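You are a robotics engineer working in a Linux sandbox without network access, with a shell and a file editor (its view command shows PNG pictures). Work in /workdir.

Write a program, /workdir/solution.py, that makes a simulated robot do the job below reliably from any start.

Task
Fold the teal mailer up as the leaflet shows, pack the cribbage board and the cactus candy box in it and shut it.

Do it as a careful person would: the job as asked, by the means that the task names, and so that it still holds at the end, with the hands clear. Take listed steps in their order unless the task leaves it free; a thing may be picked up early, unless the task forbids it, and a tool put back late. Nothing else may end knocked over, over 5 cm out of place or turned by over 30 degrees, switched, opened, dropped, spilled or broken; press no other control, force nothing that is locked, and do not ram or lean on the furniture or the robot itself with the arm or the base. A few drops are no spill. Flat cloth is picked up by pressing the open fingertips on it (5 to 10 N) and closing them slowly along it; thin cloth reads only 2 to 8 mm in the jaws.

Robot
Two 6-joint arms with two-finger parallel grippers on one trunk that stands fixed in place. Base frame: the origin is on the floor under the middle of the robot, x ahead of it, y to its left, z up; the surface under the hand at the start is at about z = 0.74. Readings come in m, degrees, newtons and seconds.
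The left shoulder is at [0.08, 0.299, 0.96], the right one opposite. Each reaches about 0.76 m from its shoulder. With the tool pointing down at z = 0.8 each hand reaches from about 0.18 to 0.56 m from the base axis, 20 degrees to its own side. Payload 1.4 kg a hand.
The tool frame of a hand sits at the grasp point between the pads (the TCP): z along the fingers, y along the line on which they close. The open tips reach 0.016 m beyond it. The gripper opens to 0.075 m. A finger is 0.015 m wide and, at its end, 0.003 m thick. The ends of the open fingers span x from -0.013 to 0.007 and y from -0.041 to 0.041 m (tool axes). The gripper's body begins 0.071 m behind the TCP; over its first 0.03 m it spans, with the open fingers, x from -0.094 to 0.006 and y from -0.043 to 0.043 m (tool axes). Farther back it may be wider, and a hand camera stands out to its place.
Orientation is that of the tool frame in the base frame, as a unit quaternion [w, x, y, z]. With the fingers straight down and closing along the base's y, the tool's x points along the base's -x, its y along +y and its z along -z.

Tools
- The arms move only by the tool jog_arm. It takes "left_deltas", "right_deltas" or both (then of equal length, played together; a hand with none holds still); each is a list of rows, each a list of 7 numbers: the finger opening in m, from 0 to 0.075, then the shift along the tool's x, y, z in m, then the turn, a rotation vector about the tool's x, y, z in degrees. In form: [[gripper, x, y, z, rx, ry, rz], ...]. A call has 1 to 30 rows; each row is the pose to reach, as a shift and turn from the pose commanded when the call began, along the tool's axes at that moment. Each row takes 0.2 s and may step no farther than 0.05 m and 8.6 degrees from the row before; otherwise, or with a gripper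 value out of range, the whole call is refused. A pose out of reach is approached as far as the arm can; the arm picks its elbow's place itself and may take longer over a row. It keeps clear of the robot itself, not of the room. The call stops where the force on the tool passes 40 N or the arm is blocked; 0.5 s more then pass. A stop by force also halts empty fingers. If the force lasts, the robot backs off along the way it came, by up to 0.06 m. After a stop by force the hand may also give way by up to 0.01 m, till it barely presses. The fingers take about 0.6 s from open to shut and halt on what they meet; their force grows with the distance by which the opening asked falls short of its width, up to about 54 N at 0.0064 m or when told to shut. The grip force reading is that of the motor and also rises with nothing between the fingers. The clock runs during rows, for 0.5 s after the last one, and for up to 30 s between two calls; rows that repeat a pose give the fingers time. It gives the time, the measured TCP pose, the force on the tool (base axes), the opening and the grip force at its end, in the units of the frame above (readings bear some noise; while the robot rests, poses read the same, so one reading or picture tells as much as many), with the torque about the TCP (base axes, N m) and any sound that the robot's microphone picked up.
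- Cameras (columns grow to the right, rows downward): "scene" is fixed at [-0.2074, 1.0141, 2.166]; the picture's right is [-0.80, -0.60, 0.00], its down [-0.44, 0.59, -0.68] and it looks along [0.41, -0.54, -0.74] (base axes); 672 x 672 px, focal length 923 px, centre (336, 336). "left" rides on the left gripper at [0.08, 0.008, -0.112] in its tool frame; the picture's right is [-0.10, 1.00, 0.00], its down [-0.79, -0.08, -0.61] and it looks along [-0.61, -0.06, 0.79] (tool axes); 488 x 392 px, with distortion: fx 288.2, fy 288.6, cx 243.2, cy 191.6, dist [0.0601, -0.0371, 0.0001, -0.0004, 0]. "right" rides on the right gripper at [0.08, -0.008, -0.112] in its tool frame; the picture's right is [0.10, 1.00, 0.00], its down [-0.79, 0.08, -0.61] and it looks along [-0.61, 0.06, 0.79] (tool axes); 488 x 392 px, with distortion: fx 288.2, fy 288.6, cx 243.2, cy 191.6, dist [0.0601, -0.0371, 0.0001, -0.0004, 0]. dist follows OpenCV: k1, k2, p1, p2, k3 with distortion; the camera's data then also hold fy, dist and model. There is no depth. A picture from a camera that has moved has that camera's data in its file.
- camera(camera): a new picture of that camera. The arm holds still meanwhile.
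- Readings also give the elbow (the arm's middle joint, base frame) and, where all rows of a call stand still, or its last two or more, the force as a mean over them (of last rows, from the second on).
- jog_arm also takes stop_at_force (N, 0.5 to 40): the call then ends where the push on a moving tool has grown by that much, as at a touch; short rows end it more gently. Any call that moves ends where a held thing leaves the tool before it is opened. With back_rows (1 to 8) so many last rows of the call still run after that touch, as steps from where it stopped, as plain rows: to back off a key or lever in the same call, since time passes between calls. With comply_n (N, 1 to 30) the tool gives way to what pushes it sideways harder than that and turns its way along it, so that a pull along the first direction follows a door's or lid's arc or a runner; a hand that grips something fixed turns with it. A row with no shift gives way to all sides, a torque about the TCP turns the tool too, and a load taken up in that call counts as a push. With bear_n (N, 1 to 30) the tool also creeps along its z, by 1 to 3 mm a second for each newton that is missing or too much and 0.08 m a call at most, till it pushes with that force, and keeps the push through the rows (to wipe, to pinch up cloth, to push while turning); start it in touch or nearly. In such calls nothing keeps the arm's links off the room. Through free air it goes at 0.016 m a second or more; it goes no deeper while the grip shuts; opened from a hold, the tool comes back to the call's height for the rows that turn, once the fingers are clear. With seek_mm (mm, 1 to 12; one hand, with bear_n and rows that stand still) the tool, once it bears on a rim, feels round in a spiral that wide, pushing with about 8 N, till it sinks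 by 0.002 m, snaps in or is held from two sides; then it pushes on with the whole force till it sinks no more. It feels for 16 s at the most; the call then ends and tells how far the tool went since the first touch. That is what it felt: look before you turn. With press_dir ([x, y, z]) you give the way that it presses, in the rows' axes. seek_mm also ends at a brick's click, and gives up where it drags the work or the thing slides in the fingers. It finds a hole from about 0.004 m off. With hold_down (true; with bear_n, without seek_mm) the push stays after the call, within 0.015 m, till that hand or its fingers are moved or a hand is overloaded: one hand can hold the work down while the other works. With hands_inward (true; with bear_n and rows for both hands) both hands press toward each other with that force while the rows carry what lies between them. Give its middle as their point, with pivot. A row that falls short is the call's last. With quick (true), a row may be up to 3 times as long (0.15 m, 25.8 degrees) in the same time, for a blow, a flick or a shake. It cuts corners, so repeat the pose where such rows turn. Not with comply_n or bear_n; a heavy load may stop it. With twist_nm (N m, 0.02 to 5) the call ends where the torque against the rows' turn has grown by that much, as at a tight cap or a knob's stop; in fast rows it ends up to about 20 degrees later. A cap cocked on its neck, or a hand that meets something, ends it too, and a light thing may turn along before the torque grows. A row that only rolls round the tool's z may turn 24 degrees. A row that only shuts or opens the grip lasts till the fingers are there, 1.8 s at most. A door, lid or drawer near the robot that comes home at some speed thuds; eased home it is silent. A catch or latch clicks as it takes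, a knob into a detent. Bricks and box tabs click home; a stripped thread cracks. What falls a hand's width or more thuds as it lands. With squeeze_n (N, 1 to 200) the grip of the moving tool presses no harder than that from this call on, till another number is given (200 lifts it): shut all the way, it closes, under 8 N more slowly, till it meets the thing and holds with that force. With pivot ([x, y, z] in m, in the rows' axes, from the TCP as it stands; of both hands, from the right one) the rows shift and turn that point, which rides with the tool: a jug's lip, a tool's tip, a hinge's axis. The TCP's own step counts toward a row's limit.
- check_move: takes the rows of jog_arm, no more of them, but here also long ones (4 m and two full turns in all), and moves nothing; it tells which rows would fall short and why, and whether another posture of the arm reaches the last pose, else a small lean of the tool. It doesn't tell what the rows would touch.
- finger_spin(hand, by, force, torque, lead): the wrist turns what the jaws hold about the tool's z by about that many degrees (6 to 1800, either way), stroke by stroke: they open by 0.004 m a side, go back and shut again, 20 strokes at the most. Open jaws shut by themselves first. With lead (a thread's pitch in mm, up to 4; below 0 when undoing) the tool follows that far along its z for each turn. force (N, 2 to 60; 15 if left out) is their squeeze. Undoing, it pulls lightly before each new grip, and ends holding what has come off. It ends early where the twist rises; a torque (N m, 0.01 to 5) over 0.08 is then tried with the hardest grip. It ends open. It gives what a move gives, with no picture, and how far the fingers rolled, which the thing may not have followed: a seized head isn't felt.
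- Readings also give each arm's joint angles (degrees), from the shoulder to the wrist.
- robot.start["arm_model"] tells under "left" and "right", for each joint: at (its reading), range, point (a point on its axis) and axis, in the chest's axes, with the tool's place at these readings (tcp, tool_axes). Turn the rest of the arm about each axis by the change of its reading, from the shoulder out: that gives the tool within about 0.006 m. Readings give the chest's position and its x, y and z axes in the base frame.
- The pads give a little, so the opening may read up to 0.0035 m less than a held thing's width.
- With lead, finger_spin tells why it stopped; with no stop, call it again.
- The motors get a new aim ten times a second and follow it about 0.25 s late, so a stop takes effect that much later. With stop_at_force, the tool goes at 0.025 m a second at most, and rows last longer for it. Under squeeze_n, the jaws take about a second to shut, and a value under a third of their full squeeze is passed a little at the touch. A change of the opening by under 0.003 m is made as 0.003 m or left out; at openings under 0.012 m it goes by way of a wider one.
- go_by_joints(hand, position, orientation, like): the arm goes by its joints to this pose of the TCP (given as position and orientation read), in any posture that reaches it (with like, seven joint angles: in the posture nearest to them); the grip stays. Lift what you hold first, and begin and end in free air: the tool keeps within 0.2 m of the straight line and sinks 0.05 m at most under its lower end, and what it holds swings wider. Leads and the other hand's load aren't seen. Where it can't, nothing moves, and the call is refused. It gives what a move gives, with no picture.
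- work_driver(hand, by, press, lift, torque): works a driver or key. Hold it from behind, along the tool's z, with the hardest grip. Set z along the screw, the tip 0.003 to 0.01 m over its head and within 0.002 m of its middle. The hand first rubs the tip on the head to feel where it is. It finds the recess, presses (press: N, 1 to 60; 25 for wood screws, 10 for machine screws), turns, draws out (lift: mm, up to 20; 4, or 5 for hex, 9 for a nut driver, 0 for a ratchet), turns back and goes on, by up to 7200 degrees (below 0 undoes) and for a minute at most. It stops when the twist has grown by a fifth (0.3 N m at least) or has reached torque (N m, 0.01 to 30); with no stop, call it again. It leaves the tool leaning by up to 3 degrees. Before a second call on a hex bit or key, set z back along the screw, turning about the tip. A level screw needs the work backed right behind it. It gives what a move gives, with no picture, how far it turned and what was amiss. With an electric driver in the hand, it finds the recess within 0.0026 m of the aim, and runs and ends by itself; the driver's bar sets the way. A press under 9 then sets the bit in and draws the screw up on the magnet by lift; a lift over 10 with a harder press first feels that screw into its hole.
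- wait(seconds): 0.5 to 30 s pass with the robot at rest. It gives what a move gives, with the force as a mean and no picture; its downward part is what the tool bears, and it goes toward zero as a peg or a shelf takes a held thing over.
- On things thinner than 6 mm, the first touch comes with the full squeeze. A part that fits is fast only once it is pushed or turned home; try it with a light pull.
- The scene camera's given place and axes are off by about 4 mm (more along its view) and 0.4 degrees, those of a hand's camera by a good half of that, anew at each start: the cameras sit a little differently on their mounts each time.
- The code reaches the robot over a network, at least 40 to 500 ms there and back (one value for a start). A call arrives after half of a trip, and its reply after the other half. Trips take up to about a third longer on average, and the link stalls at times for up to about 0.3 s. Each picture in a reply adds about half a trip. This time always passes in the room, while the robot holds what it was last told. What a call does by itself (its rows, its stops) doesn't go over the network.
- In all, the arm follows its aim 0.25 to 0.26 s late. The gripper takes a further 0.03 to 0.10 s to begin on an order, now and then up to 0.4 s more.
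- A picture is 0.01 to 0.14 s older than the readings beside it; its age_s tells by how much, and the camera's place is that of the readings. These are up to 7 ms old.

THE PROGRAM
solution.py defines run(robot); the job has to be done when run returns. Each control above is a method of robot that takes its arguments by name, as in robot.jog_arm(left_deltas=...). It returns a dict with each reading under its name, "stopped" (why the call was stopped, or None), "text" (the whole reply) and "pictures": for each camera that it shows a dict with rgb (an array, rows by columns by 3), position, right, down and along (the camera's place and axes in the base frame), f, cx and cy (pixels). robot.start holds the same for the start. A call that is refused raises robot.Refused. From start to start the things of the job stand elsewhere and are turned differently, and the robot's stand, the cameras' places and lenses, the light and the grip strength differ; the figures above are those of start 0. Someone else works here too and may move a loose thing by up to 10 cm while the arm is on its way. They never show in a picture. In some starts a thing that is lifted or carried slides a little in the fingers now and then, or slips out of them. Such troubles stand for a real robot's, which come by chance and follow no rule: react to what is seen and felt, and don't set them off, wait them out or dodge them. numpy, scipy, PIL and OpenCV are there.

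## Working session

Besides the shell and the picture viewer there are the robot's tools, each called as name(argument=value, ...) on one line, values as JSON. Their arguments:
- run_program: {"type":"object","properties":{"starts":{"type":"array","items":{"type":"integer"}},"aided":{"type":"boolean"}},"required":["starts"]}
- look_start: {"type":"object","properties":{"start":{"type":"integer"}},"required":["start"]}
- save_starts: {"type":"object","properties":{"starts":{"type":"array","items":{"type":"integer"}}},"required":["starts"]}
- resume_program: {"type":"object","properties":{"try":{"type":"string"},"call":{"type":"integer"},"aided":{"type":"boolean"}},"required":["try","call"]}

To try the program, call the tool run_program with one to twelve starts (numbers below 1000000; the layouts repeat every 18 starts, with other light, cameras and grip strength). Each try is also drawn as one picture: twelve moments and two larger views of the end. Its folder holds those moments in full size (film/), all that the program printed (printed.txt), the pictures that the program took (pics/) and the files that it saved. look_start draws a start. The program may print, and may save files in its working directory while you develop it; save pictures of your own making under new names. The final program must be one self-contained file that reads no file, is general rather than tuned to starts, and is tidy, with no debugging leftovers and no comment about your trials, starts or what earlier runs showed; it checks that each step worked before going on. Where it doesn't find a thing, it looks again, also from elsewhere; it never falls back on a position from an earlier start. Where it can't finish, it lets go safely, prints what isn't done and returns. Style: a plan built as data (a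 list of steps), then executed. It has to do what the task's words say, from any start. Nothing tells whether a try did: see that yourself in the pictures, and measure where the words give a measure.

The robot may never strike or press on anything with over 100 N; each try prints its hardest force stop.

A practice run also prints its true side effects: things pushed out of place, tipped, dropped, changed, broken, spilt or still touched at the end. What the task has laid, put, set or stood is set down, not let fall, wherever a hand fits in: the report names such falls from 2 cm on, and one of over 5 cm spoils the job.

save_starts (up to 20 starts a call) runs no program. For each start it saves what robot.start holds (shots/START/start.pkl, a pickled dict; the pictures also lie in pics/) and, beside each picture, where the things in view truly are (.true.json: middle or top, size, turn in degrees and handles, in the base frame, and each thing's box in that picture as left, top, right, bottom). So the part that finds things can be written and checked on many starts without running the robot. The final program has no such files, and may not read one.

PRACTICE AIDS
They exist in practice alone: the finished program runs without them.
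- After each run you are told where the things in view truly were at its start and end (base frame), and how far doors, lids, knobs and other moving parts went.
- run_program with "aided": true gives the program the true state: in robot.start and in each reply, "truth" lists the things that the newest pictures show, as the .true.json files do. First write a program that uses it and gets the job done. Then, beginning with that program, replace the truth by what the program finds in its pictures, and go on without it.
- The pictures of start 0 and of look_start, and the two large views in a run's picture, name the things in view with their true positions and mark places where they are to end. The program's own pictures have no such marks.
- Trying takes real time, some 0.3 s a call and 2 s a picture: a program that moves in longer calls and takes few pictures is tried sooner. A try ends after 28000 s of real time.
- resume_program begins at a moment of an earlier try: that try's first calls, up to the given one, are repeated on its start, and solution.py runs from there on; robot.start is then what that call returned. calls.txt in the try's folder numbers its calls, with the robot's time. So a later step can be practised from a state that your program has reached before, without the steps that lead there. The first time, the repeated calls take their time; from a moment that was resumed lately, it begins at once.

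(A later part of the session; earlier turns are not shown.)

```bash
cd /workdir && cat src/p3.py | head -400
```

```text
# ---------------------------------------------------------------------------------------------- the table and the items

def hue(rgb):
    """0 for red to 1 for yellow."""
    return (rgb[..., 1] - rgb[..., 2]) / np.maximum(rgb[..., 0] - rgb[..., 2], 1)


def is_warm(rgb):
    return (rgb[..., 0] > 50) & (rgb[..., 0] > 1.07 * rgb[..., 2]) & (hue(rgb) > .3) & (hue(rgb) < 1.1)


def is_brown(rgb):
    return is_warm(rgb) & (rgb[..., 0] > 1.3 * rgb[..., 2]) & (hue(rgb) < .75)


def is_table(rgb, tint):
    return is_brown(rgb) & (abs(hue(rgb) - tint) < .08)


def filled(mask, size):
    return cv2.morphologyEx(np.uint8(mask), cv2.MORPH_CLOSE, np.ones((size, size), np.uint8)) > 0


def pale_wood(view):
    """Pixels that are yellower and brighter than the table, or brown in the mailer: all of them, and the sure ones."""
    rgb, table = view.rgb, np.float32(view.table & is_table(view.rgb, view.tint))
    around = cv2.blur(rgb[..., 1] * table, (121, 121)) / (cv2.blur(table, (121, 121)) + 1e-6)
    yellow = is_warm(rgb) & ((hue(rgb) > view.tint + .07) | (rgb[..., 0] > 250)) & (rgb[..., 2] > .4 * rgb[..., 0])
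    shaded = view.inside & (rgb[..., 0] > rgb[..., 1]) & (rgb[..., 1] > rgb[..., 2] + 6)
    return (yellow & (rgb[..., 1] > ratio * around) | shaded for ratio in (1.3, 1.45))


def pink(view):
    """Pixels that may be pink, and those that surely are."""
    red, green, blue = np.moveaxis(view.rgb, 2, 0)
    return (red > 1.12 * green + 8) & (blue > green), (red > 1.3 * green + 10) & (blue > 1.12 * green + 3)


class Item:
    """A box-shaped thing to pack. `place` is its x, y and yaw in the room, `floor` the height of its underside."""

    def __init__(self, name, size, colour):
        self.name, self.size, self.colour = name, np.array(size), colour
        self.top, self.shape = ([block(*np.outer(size[:2], (-.5, .5)), zs)] for zs in (size[2:], (0, size[2])))
        self.place, self.floor, self.packed = None, TABLE, False

    @property
    def pose(self):
        return lying(*self.place, self.floor)

    @property
    def side(self):
        return -1 if self.place[1] > 0 else 1

    def mask(self, view, camera):
        """The patches of its colour that are not too large or too small for it, with their holes filled."""
        maybe, sure = self.colour(view)
        maybe = np.uint8(filled(maybe & view.table & ~view.hidden, 3))
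        maybe = cv2.morphologyEx(maybe, cv2.MORPH_OPEN, np.ones((3, 3)))
        mask = np.zeros_like(maybe)
        for border in cv2.findContours(maybe, cv2.RETR_EXTERNAL, cv2.CHAIN_APPROX_SIMPLE)[0]:
            hull = cv2.convexHull(border)
            width, length = sorted(cv2.minAreaRect(np.float32(view.on_plane(camera, hull[:, 0], TABLE + 15)[:, :2]))[1])
            patch = cv2.fillConvexPoly(np.zeros_like(mask), hull, 1)
            if 12 < width < self.size[1] + 45 and length < self.size[0] + 50 and sure[patch > 0].mean() > .15:
                mask |= patch
        return mask > 0

    def distance(self, points):
        return norm(np.maximum(abs(apply(inv(lying(*self.place)), points)[..., :2]) - self.size[:2] / 2, 0), axis=-1)


def table_edge(tops, places, axis, default):
    """The first place, going outward along an axis of pictures from above, at which the table ends in a long line."""
    order = np.argsort(abs(places - 600 * (axis == 0)))
    votes = seen = np.zeros(len(places) - 6)
    for rgb, sight, table in tops:
        rgb, sight, table = (np.moveaxis(image, axis, 0)[order] for image in (np.log(rgb + 20), sight, table))
        sharp, lasting = norm(rgb[2:-4] - rgb[4:-2], axis=2) > .2, norm(rgb[:-6] - rgb[6:], axis=2) > .25
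        clear = table[:-6] & sight[6:]
        votes, seen = votes + (clear & sharp & lasting).sum(1), seen + clear.sum(1)
    ends = places[order][3:-3][(votes > 20) & (votes > .5 * seen)]
    return ends[0] if len(ends) else default


def stand_corner(tops, xs, ys, default):
    """The near left corner of the leaflet's stand: the end of the line where the table meets white card."""
    bare = np.any([table for _, _, table in tops], 0)
    border = []
    for rgb, sight, table in tops:
        white = sight & (rgb.min(2) > .75 * rgb.max(2)) & (rgb.min(2) > 90)
        rows, columns = np.nonzero(table[:-8] & ~white[1:-7] & white[2:-6] & white[3:-5] & ~bare[8:])
        border += list(zip(xs[rows + 2], ys[columns]))
    if len(border) < 25:
        return default
    border = np.array(border)
    lines = (abs(border @ (1, slope) - x) < 8 for slope in np.arange(-.15, .151, .025) for x in xs)
    foot = border[max(lines, key=np.count_nonzero)]
    foot = foot[(abs(foot[:, 1, None] - foot[:, 1]) < 30).sum(1) > 5]
    foot = foot[foot[:, 1].argsort()]
    foot = max(np.split(foot, np.flatnonzero(np.diff(foot[:, 1]) > 120) + 1), key=len)
    if len(foot) < 20:
        return default
    end = foot[:, 1].max()
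    return np.array([np.median(foot[foot[:, 1] > end - 100, 0]) - 5, end + 10.])


class Room:
    """What limits the work: the table's edges, the leaflet's stand and the robot's own shelf."""
    LEAN, STAND_LENGTH = rad(35), 360

    def __init__(self):
        self.front, self.left, self.right = 150, 580, -580
        self.stand = np.array([900., -700])
        self.berth = 0

    def measure(self, views, cameras):
        def tops(xs, ys):
            points = np.stack([*np.meshgrid(xs, ys, indexing='ij'), np.full((len(xs), len(ys)), TABLE)], -1)
            for view, camera in zip(views, cameras):
                rgb, sight = view.from_above(camera, points)
                yield rgb, sight & ~is_teal(rgb), sight & is_table(rgb, view.tint)

        xs = np.arange(130, 370, 5)
        self.front = table_edge(tops(xs, np.arange(-440, 440, 5)), xs, 0, self.front)
        xs, ys = np.arange(self.front + 20, self.front + 260, 5), np.arange(380, 600, 5)
        self.left = table_edge(tops(xs, ys), ys, 1, self.left)
        self.right = table_edge(tops(xs, -ys), -ys, 1, self.right)
        xs, ys = np.arange(380, 780, 5), np.arange(-600, 200, 5)
        self.stand = stand_corner(list(tops(xs, ys)), xs, ys, self.stand)

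    def table_in(self, view, camera):
        """The part of a picture that shows the table top, up to the height of what lies on it."""
        x, y = self.stand
        top = self.STAND_LENGTH * np.array([np.sin(self.LEAN), 0, np.cos(self.LEAN)])
        foot = block((x, x + top[0]), (y, y - 430), [TABLE])
        table = block((self.front, 790), (self.right, self.left), (TABLE, TABLE + 20))
        return view.paint(inv(camera), [table]) > view.paint(inv(camera), [np.r_[foot, foot[:2] + top]])

    def stand_distance(self, points):
        x, z = points[..., 0] - self.stand[0], points[..., 2] - TABLE
        sin, cos = np.sin(self.LEAN), np.cos(self.LEAN)
        gaps = np.stack([z * sin - x * cos, x * sin + z * cos - self.STAND_LENGTH, points[..., 1] - self.stand[1]])
        return norm(np.maximum(gaps, 0), axis=0) + np.minimum(gaps.max(0), 0)

    def clearance(self, balls):
        shelf = norm(np.maximum(np.maximum(SHELF.min(0) - balls[:, :3], balls[:, :3] - SHELF.max(0)), 0), axis=1)
        shoulders = norm([balls[:, 0] - 80, abs(balls[:, 1]) - 300, np.maximum(abs(balls[:, 2] - 940) - 30, 0)], axis=0)
        return (np.min([shelf - self.berth, shoulders - 45, self.stand_distance(balls[:, :3])], 0) - balls[:, 3]).min()


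def card_clearance(balls, box, angles):
    """The least distance of balls from the mailer and the table."""
    least = balls[:, 2] - TABLE
    for name, panel in PANELS.items():
        local = apply(inv(box @ panel_frame(angles, name)), balls[:, :3])
        least = np.minimum(least, np.hypot(np.maximum(outside(panel, local), 0), local[:, 2] - CARD / 2))
    return (least - balls[:, 3]).min()


def ball_clearance(a, b):
    return (cdist(a[:, :3], b[:, :3]) - a[:, 3:] - b[:, 3]).min()


# ------------------------------------------------------------------------------------------------------------ the hands

class Hand:
    """One arm. Its joints are soft, so forces are made by sending it beyond the pose at which it is to stand."""
    STIFFNESS = 1000 * np.array([80, 80, 80, 10, 10, 10])
    FRICTION = rad([.22, .65, .55, .4, .4, .37])
    UPPER_ARM = 8

    def __init__(self, job, name, side):
        self.job, self.name, self.side = job, name, side
        self.arm = Arm(job.reading, name)
        self.sent, self.sent_gap = self.read_pose(), self.opening
        self.sag, self.snag, self.heading = np.zeros((3, 6))
        self.grip = self.load = None
        self.bend = 90
        self.mount_errors = []
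        self.pictured_at = self.joints()
        self.relax()

    def relax(self):
        """Forgets what was planned and takes the measured pose as the one at which to stand."""
        self.target, self.gap = self.joints(), self.sent_gap
        self.force, self.torque, self.contact = np.zeros((3, 3))

    @property
    def other(self):
        return self.job.hands[-self.side]

    @property
    def opening(self):
        return 1000 * self.job.reading[self.name + '_finger_gap']

    def read_pose(self):
        w, x, y, z = self.job.reading[self.name + '_orientation']
        position = 1000 * np.array(self.job.reading[self.name + '_position'])
        return frame(Rotation.from_quat([x, y, z, w]).as_matrix(), position) @ TIP

    def joints(self):
        return self.arm.solve(self.read_pose(), rad(self.job.reading[self.name + '_joint angles'])[Arm.JOINTS])[0]

    def at(self, q=None):
        """The true pose in the room, now or at other joint angles."""
        return self.job.estimate.fingertips(self, self.joints() if q is None else q)

    def goal(self, base=None):
        """The pose at which the hand is to stand, in the mailer's frame."""
        return inv(self.job.box if base is None else base) @ self.at(self.target)

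    def point(self, spot=(0, 0, 0)):
        """Where a spot of the hand is, in the mailer's frame."""
        return apply(inv(self.job.box) @ self.at(), spot)

    def aim(self, camera, lean_x, lean_y):
        """An orientation given for the left hand, mirrored for the right one."""
        return aim(camera, lean_x, lean_y) if self.side < 0 else aim(180 - camera, -lean_x, lean_y)

    def solve(self, goal, q=None):
        q = self.arm.solve(goal)[0] if q is None else q
        for _ in range(2):
            q, miss = self.arm.solve(self.arm.forward(q) @ inv(self.at(q)) @ goal, q)
        return q, miss

    def loaded(self, q, force, torque=(0, 0, 0)):
        return q + np.r_[force, torque] @ self.arm.jacobian(q, self.contact)[1] / self.STIFFNESS

    def joint_margin(self, q):
        return np.degrees(min((q - self.arm.low).min(), (self.arm.high - q).min(), q[2] - rad(20)))

    def balls(self, q, gap):
        """The hand and the arm below the elbow."""
        cloud = apply(self.at(q), hand_cloud(self.side, 15 * round(gap / 15)))
        return np.r_[np.insert(cloud, 3, 2, 1), self.arm.links(q)[self.UPPER_ARM:]]

    def plan(self, path=None, gap=None, force=None, torque=None, base=None, speed=30, rate=6, rows=None, hold=1,
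             learn=True):
        """Rows of pose and gap that follow `path`, `speed` mm and `rate` degrees a row, or so many `rows` a pose.

        Poses, forces and torques are given in `base`, by default the mailer's frame. Gaps and forces may be lists
        like the path. With `learn`, a move without force also measures how the joints lag.
        """
        base = self.job.box if base is None else base
        gaps = np.ravel(self.gap if gap is None else gap)
        gaps = np.r_[self.gap if np.ndim(gap) else gaps[0], gaps]
        if path is None and force is None:
            self.gap = gaps[-1]
            return self, [(self.sent, self.gap)] * (1 + hold), False
        start = self.at(self.target)
        poses = [start, *([start] if path is None else base @ np.reshape(path, (-1, 4, 4)))]
        forces = [self.force, *([self.force] if force is None else np.reshape(force, (-1, 3)) @ base[:3, :3].T)]
        torques = [self.torque, self.torque if torque is None else base[:3, :3] @ torque]
        keys = [[values[min(k, len(values) - 1)] for values in (poses, gaps, forces, torques)]
                for k in range(max(len(poses), len(forces)))]
        result, q, heading, snag = [], self.target, self.heading, self.snag
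        for a, b in zip(keys, keys[1:]):
            count = rows or int(max(*apart(a[0], b[0]) / (speed, rate), norm(b[2] - a[2]) / 2.5) - 1e-3) + 1
            for t in np.arange(1, count + 1) / count:
                width, push, twist_ = ((1 - t) * u + t * v for u, v in zip(a[1:], b[1:]))
                last, (q, miss) = q, self.solve(blend(a[0], b[0], t), q)
                if miss > 6:
                    raise Trouble(f'the {self.name} hand cannot reach')
                heading = np.clip(heading + (q - last) / rad(.15), -1, 1)
                snag = snag * np.exp(-abs(q - last) / rad(12))
                wanted = self.loaded(q, push, twist_) + self.sag + snag + self.FRICTION * heading
                result.append((self.arm.forward(np.clip(wanted, self.arm.low + .005, self.arm.high - .005)), width))
        self.target, self.heading, self.snag = q, heading, snag
        _, self.gap, self.force, self.torque = keys[-1]
        return self, result + result[-1:] * hold, learn and not self.force.any() and not self.grip

    def learn(self):
        """Splits the joints' miss into a lasting part, the sag, and a part that holds only nearby, the snag."""
        miss = np.clip(self.target - self.joints(), -rad(1.5), rad(1.5))
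        self.sag, self.snag = np.clip((self.sag + .15 * miss, self.snag + .55 * miss), -rad(2), rad(2))

    def go(self, *args, **options):
        self.job.send(self.plan(*args, **options))

    def route(self, goal, gap, base=None):
        """Poses in the room on a way by the joints to `goal` that keeps clear of everything."""
        job, goal = self.job, (self.job.box if base is None else base) @ goal
        end, miss = self.solve(goal)
        if miss > 20:
            raise Trouble(f'the {self.name} hand cannot reach')
        others, box, angles = self.other.balls(self.other.target, self.other.gap), job.box, job.angles

        def clearance(q):
            balls = self.balls(q, max(gap, self.gap))
            return min(card_clearance(balls, box, angles), job.room.clearance(balls), ball_clearance(balls, others))

        def sampled(stops, step):
            return [a + (b - a) * t for a, b in zip(stops, stops[1:])
                    for t in np.linspace(0, 1, 2 + int(abs(b - a).max() / rad(step)))[1:]]

        def cost(stops):
            way = sampled(stops, 5)
            wanted = [min(30, *(room + 1.2 * np.degrees(abs(q - near).max()) for near, room in ends)) for q in way]
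            return len(way), sum(max(0, want - clearance(q)) ** 2 for q, want in zip(way, wanted)) / 10

        ends = [(q, clearance(q) - 3) for q in (self.target, end)]
        best = [self.target, end]
        length, danger = cost(best)
        hub = self.solve(shift((90, 0, -145) if self.load else 0) @ rest_pose(self))[0]
        backed = [self.solve(drawn_back(self.at(q), 50), q)[0] for q in best]
        for trial in range(30):
            if danger < 1 or danger < 8 and trial > 6:
                break
            share = job.random.uniform(.2, 1.1)
            via = (1 - share) * (self.target + (end - self.target) * job.random.random()) + share * hub
            via = np.clip(via + job.random.normal(0, rad(trial / 2), 6), self.arm.low + .1, self.arm.high - .1)
            stops = [self.target, *backed[:trial % 2], via, *backed[1:1 + trial // 2 % 2], end]
            if sum(result := cost(stops)) < length + danger:
                best, (length, danger) = stops, result
        return [self.at(q) for q in sampled(best, 12)]

    def travel(self, goal, gap=None, base=None):
        gap = self.gap if gap is None else gap
        self.go(self.route(goal, gap, base), gap, base=ROOM, speed=42, rate=8)

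    def look(self, needed=False):
        return self.job.look(self, needed)

    def calibrate_mount(self, view):
        """Sets the camera's place on the hand by where the open fingertips show in its picture."""
        if self.opening > 74.5 and len(self.mount_errors) < 5:
            guesses = view.pixels(apply(inv(view.mount), [(6.3, y, -3.4) for y in (-38.75, 38.75)]))
            pixels = [fingertip_pixel(view.rgb, guess) for guess in guesses]
            if all(pixel is not None for pixel in pixels):
                rays = view.rays(pixels) @ view.mount[:3, :3].T
                rays /= rays[:, 2:]
                middle = view.mount[:3, 3] + rays.mean(0) * 77.5 / norm(rays[0] - rays[1])
                self.mount_errors.append((6.3, .7, -3.4) - middle)
        if self.mount_errors:
            view.mount[:3, 3] += np.median(self.mount_errors, 0)


def shortfall(margins):
    return (np.maximum(1 - np.array(margins), 0) ** 2).sum()


def rest_pose(hand):
    return put((290, -310 * hand.side, TABLE + 190), aim(180))


def viewpoint(target, orientation, distance):
    """The hand's pose from which its camera sees `target` above the fingertips."""
    return put(target, orientation, np.array([80, 0, -128]) + distance * turn(Y, -20) @ Z)


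# -------------------------------------------------------------------------------------------------------------- the job

def merit(fit):
    _, found, due = fit
    return 2 * found - due


class Job:
    """The robot, what is known of the scene, and the ways to move and to look that all steps share."""

    def __init__(self, robot):
        self.robot, self.reading, self.sounds = robot, robot.start, ''
        self.random = np.random.default_rng(0)
        self.estimate = Estimate()
        self.hands = {side: Hand(self, name, side) for name, side in (('left', -1), ('right', 1))}
        self.left, self.right = self.hands.values()
        self.items = {item.name: item for item in (Item('cribbage board', (115, 42, 17), pale_wood),
                                                   Item('candy box', (95, 55, 19), pink))}
        self.room = Room()
        self.done, self.firmly = set(), False

    @property
    def box(self):
        return self.estimate.box

    @property
    def angles(self):
        return self.estimate.angles

    @property
    def is_folded(self):
        return {'left top', 'right top'} <= set(self.estimate.fixed)

    def call(self, tool, **arguments):
        try:
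            reply = getattr(self.robot, tool)(**arguments)
        except self.robot.Refused as refusal:
            raise Trouble(f'refused: {refusal}') from refusal
        self.reading = {**self.reading, **reply}
        self.sounds += reply.get('heard', '')
        return reply

    def wait(self, seconds):
        self.call('wait', seconds=seconds)

    def give_up(self, why):
        for hand in self.hands.values():
```

```bash
cd /workdir && cat src/p3.py | tail -n +401; cat src/devwrap.py
```

```text
            hand.relax()
        raise Trouble(why)

    def play(self, rows):
        """One call of the robot for rows of {hand: (pose, gap)}, if it can follow them all."""
        deltas = {}
        for hand in rows[0]:
            steps = [TIP @ inv(hand.sent) @ row[hand][0] @ inv(TIP) for row in rows]
            deltas[hand.name + '_deltas'] = [
                np.r_[np.clip(row[hand][1], 0, 75) / 1000, step[:3, 3] / 1000, np.degrees(rotvec(step))].tolist()
                for row, step in zip(rows, steps)]
        if objection := re.search(r'row \d+: ([^;]*); short by', self.call('check_move', **deltas)['text']):
            self.room.berth += 6
            self.give_up(objection.group(1))
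        reply = self.call('jog_arm', **deltas)
        for hand in rows[0]:
            hand.sent, hand.sent_gap = rows[-1][hand]
        return reply

    def send(self, *plans):
        """Plays the rows that the hands have planned, together."""
        count = max(len(rows) for _, rows, _ in plans)
        ways = {hand: rows + rows[-1:] * (count - len(rows)) for hand, rows, _ in plans}
        pending = [{hand: rows[k] for hand, rows in ways.items()} for k in range(count)]
        while pending:
            last = {hand: hand.sent for hand in pending[0]}
            for k, row in enumerate(pending):
                size = max((apart(last[h] @ inv(TIP), row[h][0] @ inv(TIP)) / (47, 8.3)).max() for h in row)
                if size > 1:
                    row = {h: (blend(last[h], row[h][0], 1 / np.ceil(size)), row[h][1]) for h in row}
                    pending.insert(k, row)
                last = {hand: row[hand][0] for hand in row}
            batch = list(takewhile(lambda row: all(apart(h.sent, row[h][0])[1] < 165 for h in row), pending[:30]))
            reply = self.play(batch)
            if not reply['stopped']:
                pending = pending[len(batch):]
                continue
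            still = {hand: (hand.sent, hand.gap) for hand in self.hands.values()}
            for hand in self.hands.values():
                hand.sent = hand.read_pose()
            if 'held thing' not in reply['text'] or any(hand.load for hand in ways):
                self.give_up(f'a move was stopped: {reply["stopped"]}')
            row = int(re.search(r'stopped in row (\d+)', reply['text']).group(1))
            pending = [{**still, **rest} for rest in pending[min(row, len(pending) - 1):]]
        for hand, _, learn in plans:
            if learn:
                hand.learn()

    def view(self, hand=None, reply=None):
        """A picture of a hand's camera or, without a hand, of the scene camera."""
        name = hand.name if hand else 'scene'
        view = View((reply or self.call('camera', camera=name))['pictures'][name])
        if hand:
            view.hand, view.joints, view.mount = hand, hand.joints(), inv(hand.read_pose()) @ view.mount
            hand.calibrate_mount(view)
            view.hide(view.mount, hand_shape(hand.side, hand.opening)[:-2], 4)
        camera = self.estimate.camera(view)
        view.hide(camera, [SHELF], 5)
        ball = np.r_[np.eye(3), -np.eye(3), block(*[(-.6, .6)] * 3)]
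        for each in self.hands.values():
            view.hide(camera, [b[:3] + b[3] * ball for b in each.arm.links(each.joints())], 5)
            if each is not hand:
                view.hide(inv(each.at()) @ camera, hand_shape(each.side, each.opening), 5)
            if each.load:
                item, grasp = each.load
                view.hide(grasp @ inv(each.at()) @ camera, item.shape, 8)
        view.table = self.room.table_in(view, camera)
        view.inside = view.paint(inv(camera) @ self.box, [HOLLOW] * self.is_folded) > 0
        middle = view.paint(inv(camera), [block((290, 600), (-450, 450), [TABLE])]) > view.hidden
        hues = hue(view.rgb[middle & is_brown(view.rgb)])
        view.tint = np.median(hues) if len(hues) else .5
        return view

    def fit(self, views, estimate):
        """An estimate after those of the pictures that bear it out, and the outline points found and due in all."""
        total, joints = np.zeros(2), {hand: hand.pictured_at for hand in self.hands.values()}
        for view in views:
            estimate = estimate.copy()
            if view.hand:
                estimate.move_arm(view.hand.side, norm(view.joints - joints[view.hand]))
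                joints[view.hand] = view.joints
            best, found, due = first = estimate.fitted(view, self.random)
            if due > 20 and found < .75 * due:
                best, found, due = max(first, *(estimate.fitted(view, self.random) for _ in range(2)), key=merit)
            estimate = best if found >= max(15, .5 * due) else estimate
            total += found, due
        return estimate, *total

    def take_in(self, *views):
        """Updates the estimate if the pictures bear it out, and tells whether they do."""
        estimate, found, due = plain = self.fit(views, self.estimate)
        if found < .8 * due:
            estimate, found, due = max(plain, self.fit(views, self.estimate.shaken()), key=merit)
        if found < max(15, .5 * due):
            return False
        self.estimate = estimate
        for view in views:
            if view.hand:
                view.hand.pictured_at = view.joints
        return True

    def find_mailer(self, views, anywhere=False):
        """Searches the pictures for the mailer, near its last place or anywhere; tells whether it was found."""
        cameras, masks = [self.estimate.camera(view) for view in views], [is_teal(view.rgb) for view in views]
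        matcher, before = Matcher(views, cameras, masks, mailer_shape(self.angles)), self.estimate
        near = place_of(self.box) + self.random.normal(0, (50, 50, 15), (150, 3))
        seeds = matcher.seeds(self.random, 500) if anywhere else near
        if len(seeds):
            self.estimate = before.shaken()
            self.estimate.move_box(20, 5, matcher.best(self.random, seeds, (35, 35, 10), 120 if anywhere else 40))
            if self.take_in(*views):
                return True
        self.estimate = before
        return False

    def find_item(self, item, views, floor=TABLE):
        """Searches the pictures for an item; tells whether it was found."""
        pairs = zip(views, map(self.estimate.camera, views))
        sights = [(view, camera, mask) for view, camera in pairs if (mask := item.mask(view, camera)).any()]
        if not sights:
            return False
        matcher = Matcher(*zip(*sights), item.top, item.shape, floor)
        place = matcher.best(self.random, matcher.seeds(self.random, 250), (15, 15, 12), 50)
        score, seen = matcher.cover(place)
        if seen < 80 or score < .25 * seen:
            return False
        if item.place is not None:
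            place[2] = item.place[2] + wrap(2 * (place[2] - item.place[2])) / 2
        item.place, item.floor = place, floor
        item.packed = self.is_folded and (abs(apply(inv(self.box), item.pose[:3, 3])[:2]) < (45, 35)).all()
        return True

    def look(self, hand, needed=False):
        """Corrects the estimate from a hand's camera. If the mailer has been moved, the step begins again."""
        view = self.view(hand)
        if self.take_in(view):
            return True
        before = self.box
        if self.find_mailer([view, self.view(hand.other), self.view()]):
            if (apart(before, self.box) > (25, 12)).any():
                raise Trouble('the mailer is not where it was')
            return True
        if needed:
            raise Trouble('the mailer is not to be seen')
        return False

    def inspect(self, hands, *outcomes):
        """Adopts the outcome, a dict of crease: (angle, doubt), that new pictures bear out best.

        The first outcome is the likeliest.
        """
        views, results = [self.view(hand) for hand in hands], []
        for outcome in outcomes:
            estimate = self.estimate.shaken()
            for crease, belief in outcome.items():
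                estimate.expect(crease, *belief)
            results.append((merit(self.fit(views, estimate)) + 8 * (not results), estimate))
        _, self.estimate = max(results, key=lambda result: result[0])
        if not (self.take_in(*views) or self.find_mailer(views) or self.find_mailer(views, anywhere=True)):
            raise Trouble('the mailer does not look as it should')

    def strain(self, base, stages, solved=None):
        """How badly poses suit the arms and the room. A stage is a list of (hand, pose, force) that occur together."""
        solved, margins = {} if solved is None else solved, []
        for k, stage in enumerate(stages):
            bodies = []
            for hand, pose, force in stage:
                q, miss = hand.solve(base @ pose, solved.get((k, hand)))
                solved[k, hand] = q if miss < 1 else None
                bodies.append(hand.balls(q, 15))
                joints = min(hand.joint_margin(q), hand.joint_margin(hand.loaded(q, base[:3, :3] @ force)))
                margins += [(joints - miss) / 7, self.room.clearance(bodies[-1]) / 18]
            if len(bodies) == 2:
                margins.append((ball_clearance(*bodies) - self.room.berth) / 12)
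        return shortfall(margins)

    def best_place(self, usual, stages, supports=()):
        """The mailer's x, y and yaw, near the usual ones, that suit those stages and have `supports` on the table."""
        scale, solved, shape = np.array([50, 50, 15]), {}, np.concatenate(mailer_shape(self.angles))

        def cost(step):
            box = lying(*usual + scale * step)
            margins = [(apply(box, (*point, 0))[0] - self.room.front) / 15 for point in supports]
            margins.append(self.room.stand_distance(apply(box, shape)).min() / 20)
            return self.strain(box, stages, solved) + shortfall(margins) + .15 * step @ step

        options = dict(initial_simplex=np.r_[[0 * X], .5 * np.eye(3)], xatol=.08, fatol=.02, maxfev=70)
        return usual + scale * minimize(cost, np.zeros(3), method='Nelder-Mead', options=options).x


# ======================================================================================== DEV WRAPPER (never in the final)
import os as _os, pickle as _pk, sys as _sys, glob as _glob, time as _time, traceback as _tb, copy as _copy
np.set_printoptions(precision=1, suppress=True, linewidth=220)
DEV = dict(stop=None, verbose=True, views=True, hook=None)
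_S = dict(truth={}, n=0, shown={}, log=None, M=None, nview=0)
_TN = {'front': 'front wall', 'back': 'back wall', 'lid': 'lid', 'flap': 'tuck flap'}
for _s in ('left ', 'right '):
    _TN.update({_s + a: _s + b for a, b in (('front ear', 'front ear'), ('back ear', 'back ear'), ('outer', 'outer wall'),
                                            ('top', 'wall top'), ('inner', 'inner wall'), ('wing', 'lid wing'))})
_SH = {c: ''.join(w[0] for w in c.split()) if ' ' in c else c[:2] for c in CREASES}
def _f(v, k=0): return '[' + ' '.join(f'{a:.{k}f}' for a in v) + ']'
def _log(t):
    _S['log'].write(t + '\n'); _S['log'].flush()
def _ta(): return {c: _S['truth']['teal mailer ' + n]['now'] for c, n in _TN.items() if 'teal mailer ' + n in _S['truth']}
def _tp(n):
    t = _S['truth'].get(n)
    return None if t is None else np.r_[1000 * np.array(t['centre'][:2]), t['yaw']]
def _state(job):
    t = _tp('teal mailer'); o = 'box' + _f(place_of(job.box))
    if t is not None:
        d = place_of(job.box) - t; d[2] = wrap(2 * d[2]) / 2; o += ' err' + _f(d)
    ta = _ta()
    return o + ' ' + ' '.join(f"{_SH[c]}={a:.0f}" + (f"({ta[c]:.0f})" if c in ta and abs(ta[c] - a) > 2.5 else '') for c, a in job.angles.items() if abs(a) > 2 or abs(ta.get(c, 0)) > 2)
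def _caller():
    f = _sys._getframe(2)
    while f.f_code.co_name in ('go', 'play', 'send', 'call', '_send', '_call', 'follow', 'travel', 'look', '_look', 'run', '<genexpr>', '<listcomp>', 'view', '_view', '_inspect', 'inspect', '<lambda>'): f = f.f_back
    return f'{f.f_code.co_name}:{f.f_lineno}'
_call0, _send0, _view0, _take0, _insp0, _item0, _best0, _fit0 = Job.call, Job.send, Job.view, Job.take_in, Job.inspect, Job.find_item, Job.best_place, Job.fit
def _call(job, tool, **k):
    _S['n'] += 1; t0 = _time.time()
    r = _call0(job, tool, **k)
    if tool == 'check_move':
        _S['tc'] = _S.get('tc', 0) + _time.time() - t0
        if 'every row is in reach' not in r['text']: _log('    CHECK ' + r['text'][:300])
        if not _S.get('ck1'): _S['ck1'] = 1; _log('    CHECK1 ' + str({a: str(b)[:80] for a, b in r.items()})[:600])
        return r
    for t in r.get('truth', []): _S['truth'][t['name']] = t
    ex = {a: b for a, b in r.items() if not a.startswith(('left_', 'right_', 'chest')) and a not in ('text', 'time', 'truth', 'pictures') and b and 'joints allow' not in a and 'stops so far' not in a}
    if ex: _log(f"    ! {str(ex)[:260]}")
    return r
def _send(job, *plans):
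    rec = {}
    for hand, rows, learn in plans:
        q = hand.joints(); qs = []
        for pose, _ in [(hand.sent, 0)] + rows: q = hand.arm.solve(pose, q)[0]; qs.append(q)
        rec[hand] = dict(side=hand.side, n=_S['n'], cmd=np.array(qs), q0=hand.joints(), target=hand.target, heading=hand.heading, sag=hand.sag, snag=hand.snag, learn=learn, force=hand.force, grip=bool(hand.grip), load=bool(hand.load), who=_caller())
    try:
        _send0(job, *plans)
        with open('moves.pkl', 'ab') as f:
            for hand, r in rec.items(): _pk.dump(dict(r, q=hand.joints(), n1=_S['n'], F=job.reading[hand.name + '_wrist_force'], T=job.reading[hand.name + '_torque']), f)
    finally:
        o = f"  {_S['n']} {_caller()}"
        for hand, _, _ in plans:
            p = hand.point(hand.contact); e = p - apply(hand.goal(), hand.contact)
            o += f" |{hand.name[0]}{_f(p)} e{_f(e)} F{_f(job.box[:3, :3].T @ job.reading[hand.name + '_wrist_force'])}"
            if rec[hand]['load']: o += f" top{max(p[2, 3] for p, _ in [r for h, rs, _ in plans if h is hand for r in rs]) - TABLE:.0f}"
            if hand.opening > 1 or hand.gap: o += f" g{hand.opening:.1f}/{job.reading[hand.name + '_finger_force']:.0f}"
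            if hand.joint_margin(hand.joints()) < 3: o += ' Q' + _f(np.degrees(hand.joints()))
        t = _tp('teal mailer')
        if t is not None:
            t = np.r_[t, _S['truth']['teal mailer']['tilt']]
            if _S['M'] is None or (abs(t - _S['M']) > 2.5).any(): o += ' M' + _f(t); _S['M'] = t
        ch = {c: a for c, a in _ta().items() if abs(a - _S['shown'].get(c, 0)) > 2.5}; _S['shown'].update(ch)
        _log(o + ' ' + ' '.join(f'{_SH[c]}={a:.0f}' for c, a in ch.items()))
def _view(job, hand=None, reply=None):
    v = _view0(job, hand, reply); v.n = _S['n']; return v
def _dump(job, kind, views, **k):
    if not DEV['views']: return
    _S['nview'] += 1; vs = []
    for v in views:
        v = _copy.copy(v); v.rgb = np.uint8(v.rgb); v.hand = v.hand and v.hand.side; vs.append(v.__dict__)
    _os.makedirs('looks', exist_ok=True)
    with open(f"looks/{_S['n']:03d}_{kind}.pkl", 'wb') as f: _pk.dump(dict(job=_pack(job), views=vs, truth=dict(_S['truth']), **k), f)
def _fit(job, views, est):
    r = _fit0(job, views, est); _S['fit'] = r[1:]; _S.setdefault('fits', []).append(r); return r
def _take(job, *views):
    before = [h.point() for h in job.hands.values()]
    if len(views) == 1: _dump(job, 'look', views)
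    ok = _take0(job, *views)
    d = ' '.join(h.name[0] + _f(h.point() - b) for h, b in zip(job.hands.values(), before) if any(v.hand is h for v in views))
    _log(f"  {_S['n']} LOOK {''.join(v.hand.name[0] if v.hand else 's' for v in views)} {'' if ok else 'BAD '}{_S['fit'][0]:.0f}/{_S['fit'][1]:.0f} {d} {_state(job)}")
    return ok
def _inspect(job, hands, *outs):
    _S['fits'] = []; seen = []
    def v(job, hand=None, reply=None):
        seen.append(_view(job, hand, reply))
        if len(seen) == len(hands): _dump(job, 'inspect', seen, outcomes=outs)
        return seen[-1]
    Job.view = v
    try: _insp0(job, hands, *outs)
    finally:
        Job.view = _view
        _log('    inspect ' + ' | '.join(' '.join(f'{_SH[c]}{b[0]:.0f}>{r[0].angles[c]:.0f}' for c, b in o.items()) + f' {r[1]:.0f}/{r[2]:.0f}' for o, r in zip(outs, _S['fits'])))
def _item(job, item, views, floor=TABLE):
    _dump(job, 'item' + item.name[1], views[-12:], name=item.name, floor=floor)
    ok = _item0(job, item, views, floor); t = _tp('cribbage board' if 'board' in item.name else 'cactus candy box')
    o = f"  {_S['n']} ITEM {item.name[:5]} {len(views)}v " + (_f(item.place) if ok else 'NOT FOUND')
    if t is not None:
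        d = (item.place if ok else 0) - t; d[2] = wrap(2 * d[2]) / 2; o += ' err' + _f(d)
    _log(o); return ok
def _best(job, usual, stages, supports=()):
    p = _best0(job, usual, stages, supports)
    if _caller().split(':')[0] != 'pinch_place': _log(f'    place {_f(p)} usual {usual} strain {job.strain(lying(*p), stages):.2f}')
    return p
Job.call, Job.send, Job.view, Job.take_in, Job.inspect, Job.find_item, Job.best_place, Job.fit = _call, _send, _view, _take, _inspect, _item, _best, _fit
def _pack(job):
    h = {s: {k: (tuple(v) if k == 'grip' and v else (v[0].name, v[1]) if k == 'load' and v else v) for k, v in hand.__dict__.items() if k not in ('job', 'arm')} for s, hand in job.hands.items()}
    return _copy.deepcopy(dict(hands=h, arms={s: hand.arm.__dict__ for s, hand in job.hands.items()}, est=job.estimate.__dict__, room=job.room.__dict__, done=job.done, n=_S['n'], truth=_S['truth'],
                items={n: {k: v for k, v in i.__dict__.items() if k != 'colour'} for n, i in job.items.items()},
                reading={k: v for k, v in job.reading.items() if k not in ('pictures', 'arm_model', 'truth')}))
def _unpack(d, robot):
    class R: start = _pk.load(open('/workdir/shots/0/start.pkl', 'rb'))
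    job = Job(R); job.robot = robot; job.reading = d['reading']; job.done = d['done']
    job.estimate.__dict__.update(d['est']); job.room.__dict__.update(d['room'])
    for n, i in d['items'].items(): job.items[n].__dict__.update(i)
    for s, h in d['hands'].items():
        hand = job.hands[s]; hand.__dict__.update(h); hand.arm.__dict__.update(d['arms'][s])
        if hand.grip: hand.grip = Grip(*hand.grip)
        if hand.load: hand.load = job.items[hand.load[0]], hand.load[1]
    _S['n'] = d['n']; _S['truth'] = d['truth']
    return job
def _key(r): return np.r_[r['time'], r['left_joint angles'], r['right_joint angles']]
class _Stop(BaseException): pass
def ckpt(job, name):
    _os.makedirs('/workdir/ck2', exist_ok=True)
    with open(f"/workdir/ck2/{job.reading['time']:08.1f}_{_os.getpid()}_{int(_time.time())}.pkl", 'wb') as f: _pk.dump(_pack(job), f)
    _log(f"== {name} | call {_S['n']} t={job.reading['time']:.0f} real={_time.time() - _S['t0']:.0f} cpu={_time.process_time():.0f} chk={_S.get('tc', 0):.0f} | {_state(job)}")
def _wrap(step):
    def action(job):
        ckpt(job, step.name)
        if DEV['stop'] and DEV['stop'] in step.name: raise _Stop
        try: step.action(job)
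        except Trouble as t:
            _log(f'  TROUBLE {t}')
            _S['troubles'] = _S.get('troubles', 0) + 1
            if _S['troubles'] >= DEV.get('halt', 99): raise _Stop
            raise
    return step._replace(action=action)
PLAN = [_wrap(s) for s in PLAN]
_print = print
def print(*a): _log('# ' + ' '.join(map(str, a)))
def run(robot):
    _S['log'] = open('log.txt', 'w'); _S['t0'] = _time.time()
    if robot.start['time'] > 1:
        t = robot.start['time']; fs = [f for f in _glob.glob('/workdir/ck2/*.pkl') if abs(float(_os.path.basename(f).split('_')[0]) - t) < 3]
        ds = [_pk.load(open(f, 'rb')) for f in sorted(fs, key=_os.path.getmtime)]
        d = min(ds, key=lambda d: abs(_key(d['reading']) - _key(robot.start)).sum())
        _log(f"resumed at {d['n']} mismatch {abs(_key(d['reading']) - _key(robot.start)).sum():.1f}"); job = _unpack(d, robot)
    else:
        job = Job(robot)
        for t in robot.start.get('truth', []): _S['truth'][t['name']] = t
    try:
        if DEV['hook']: DEV['hook'](job); ckpt(job, 'hook done')
        else:
            left = work(job); attempt(clear_hands, job); ckpt(job, 'END')
            _print('not done: ' + left[0].name if left else 'DONE')
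    except _Stop: _print('stopped')
    except Exception: _log(_tb.format_exc()); _print(_tb.format_exc()[-600:])
    _print(_state(job))
```

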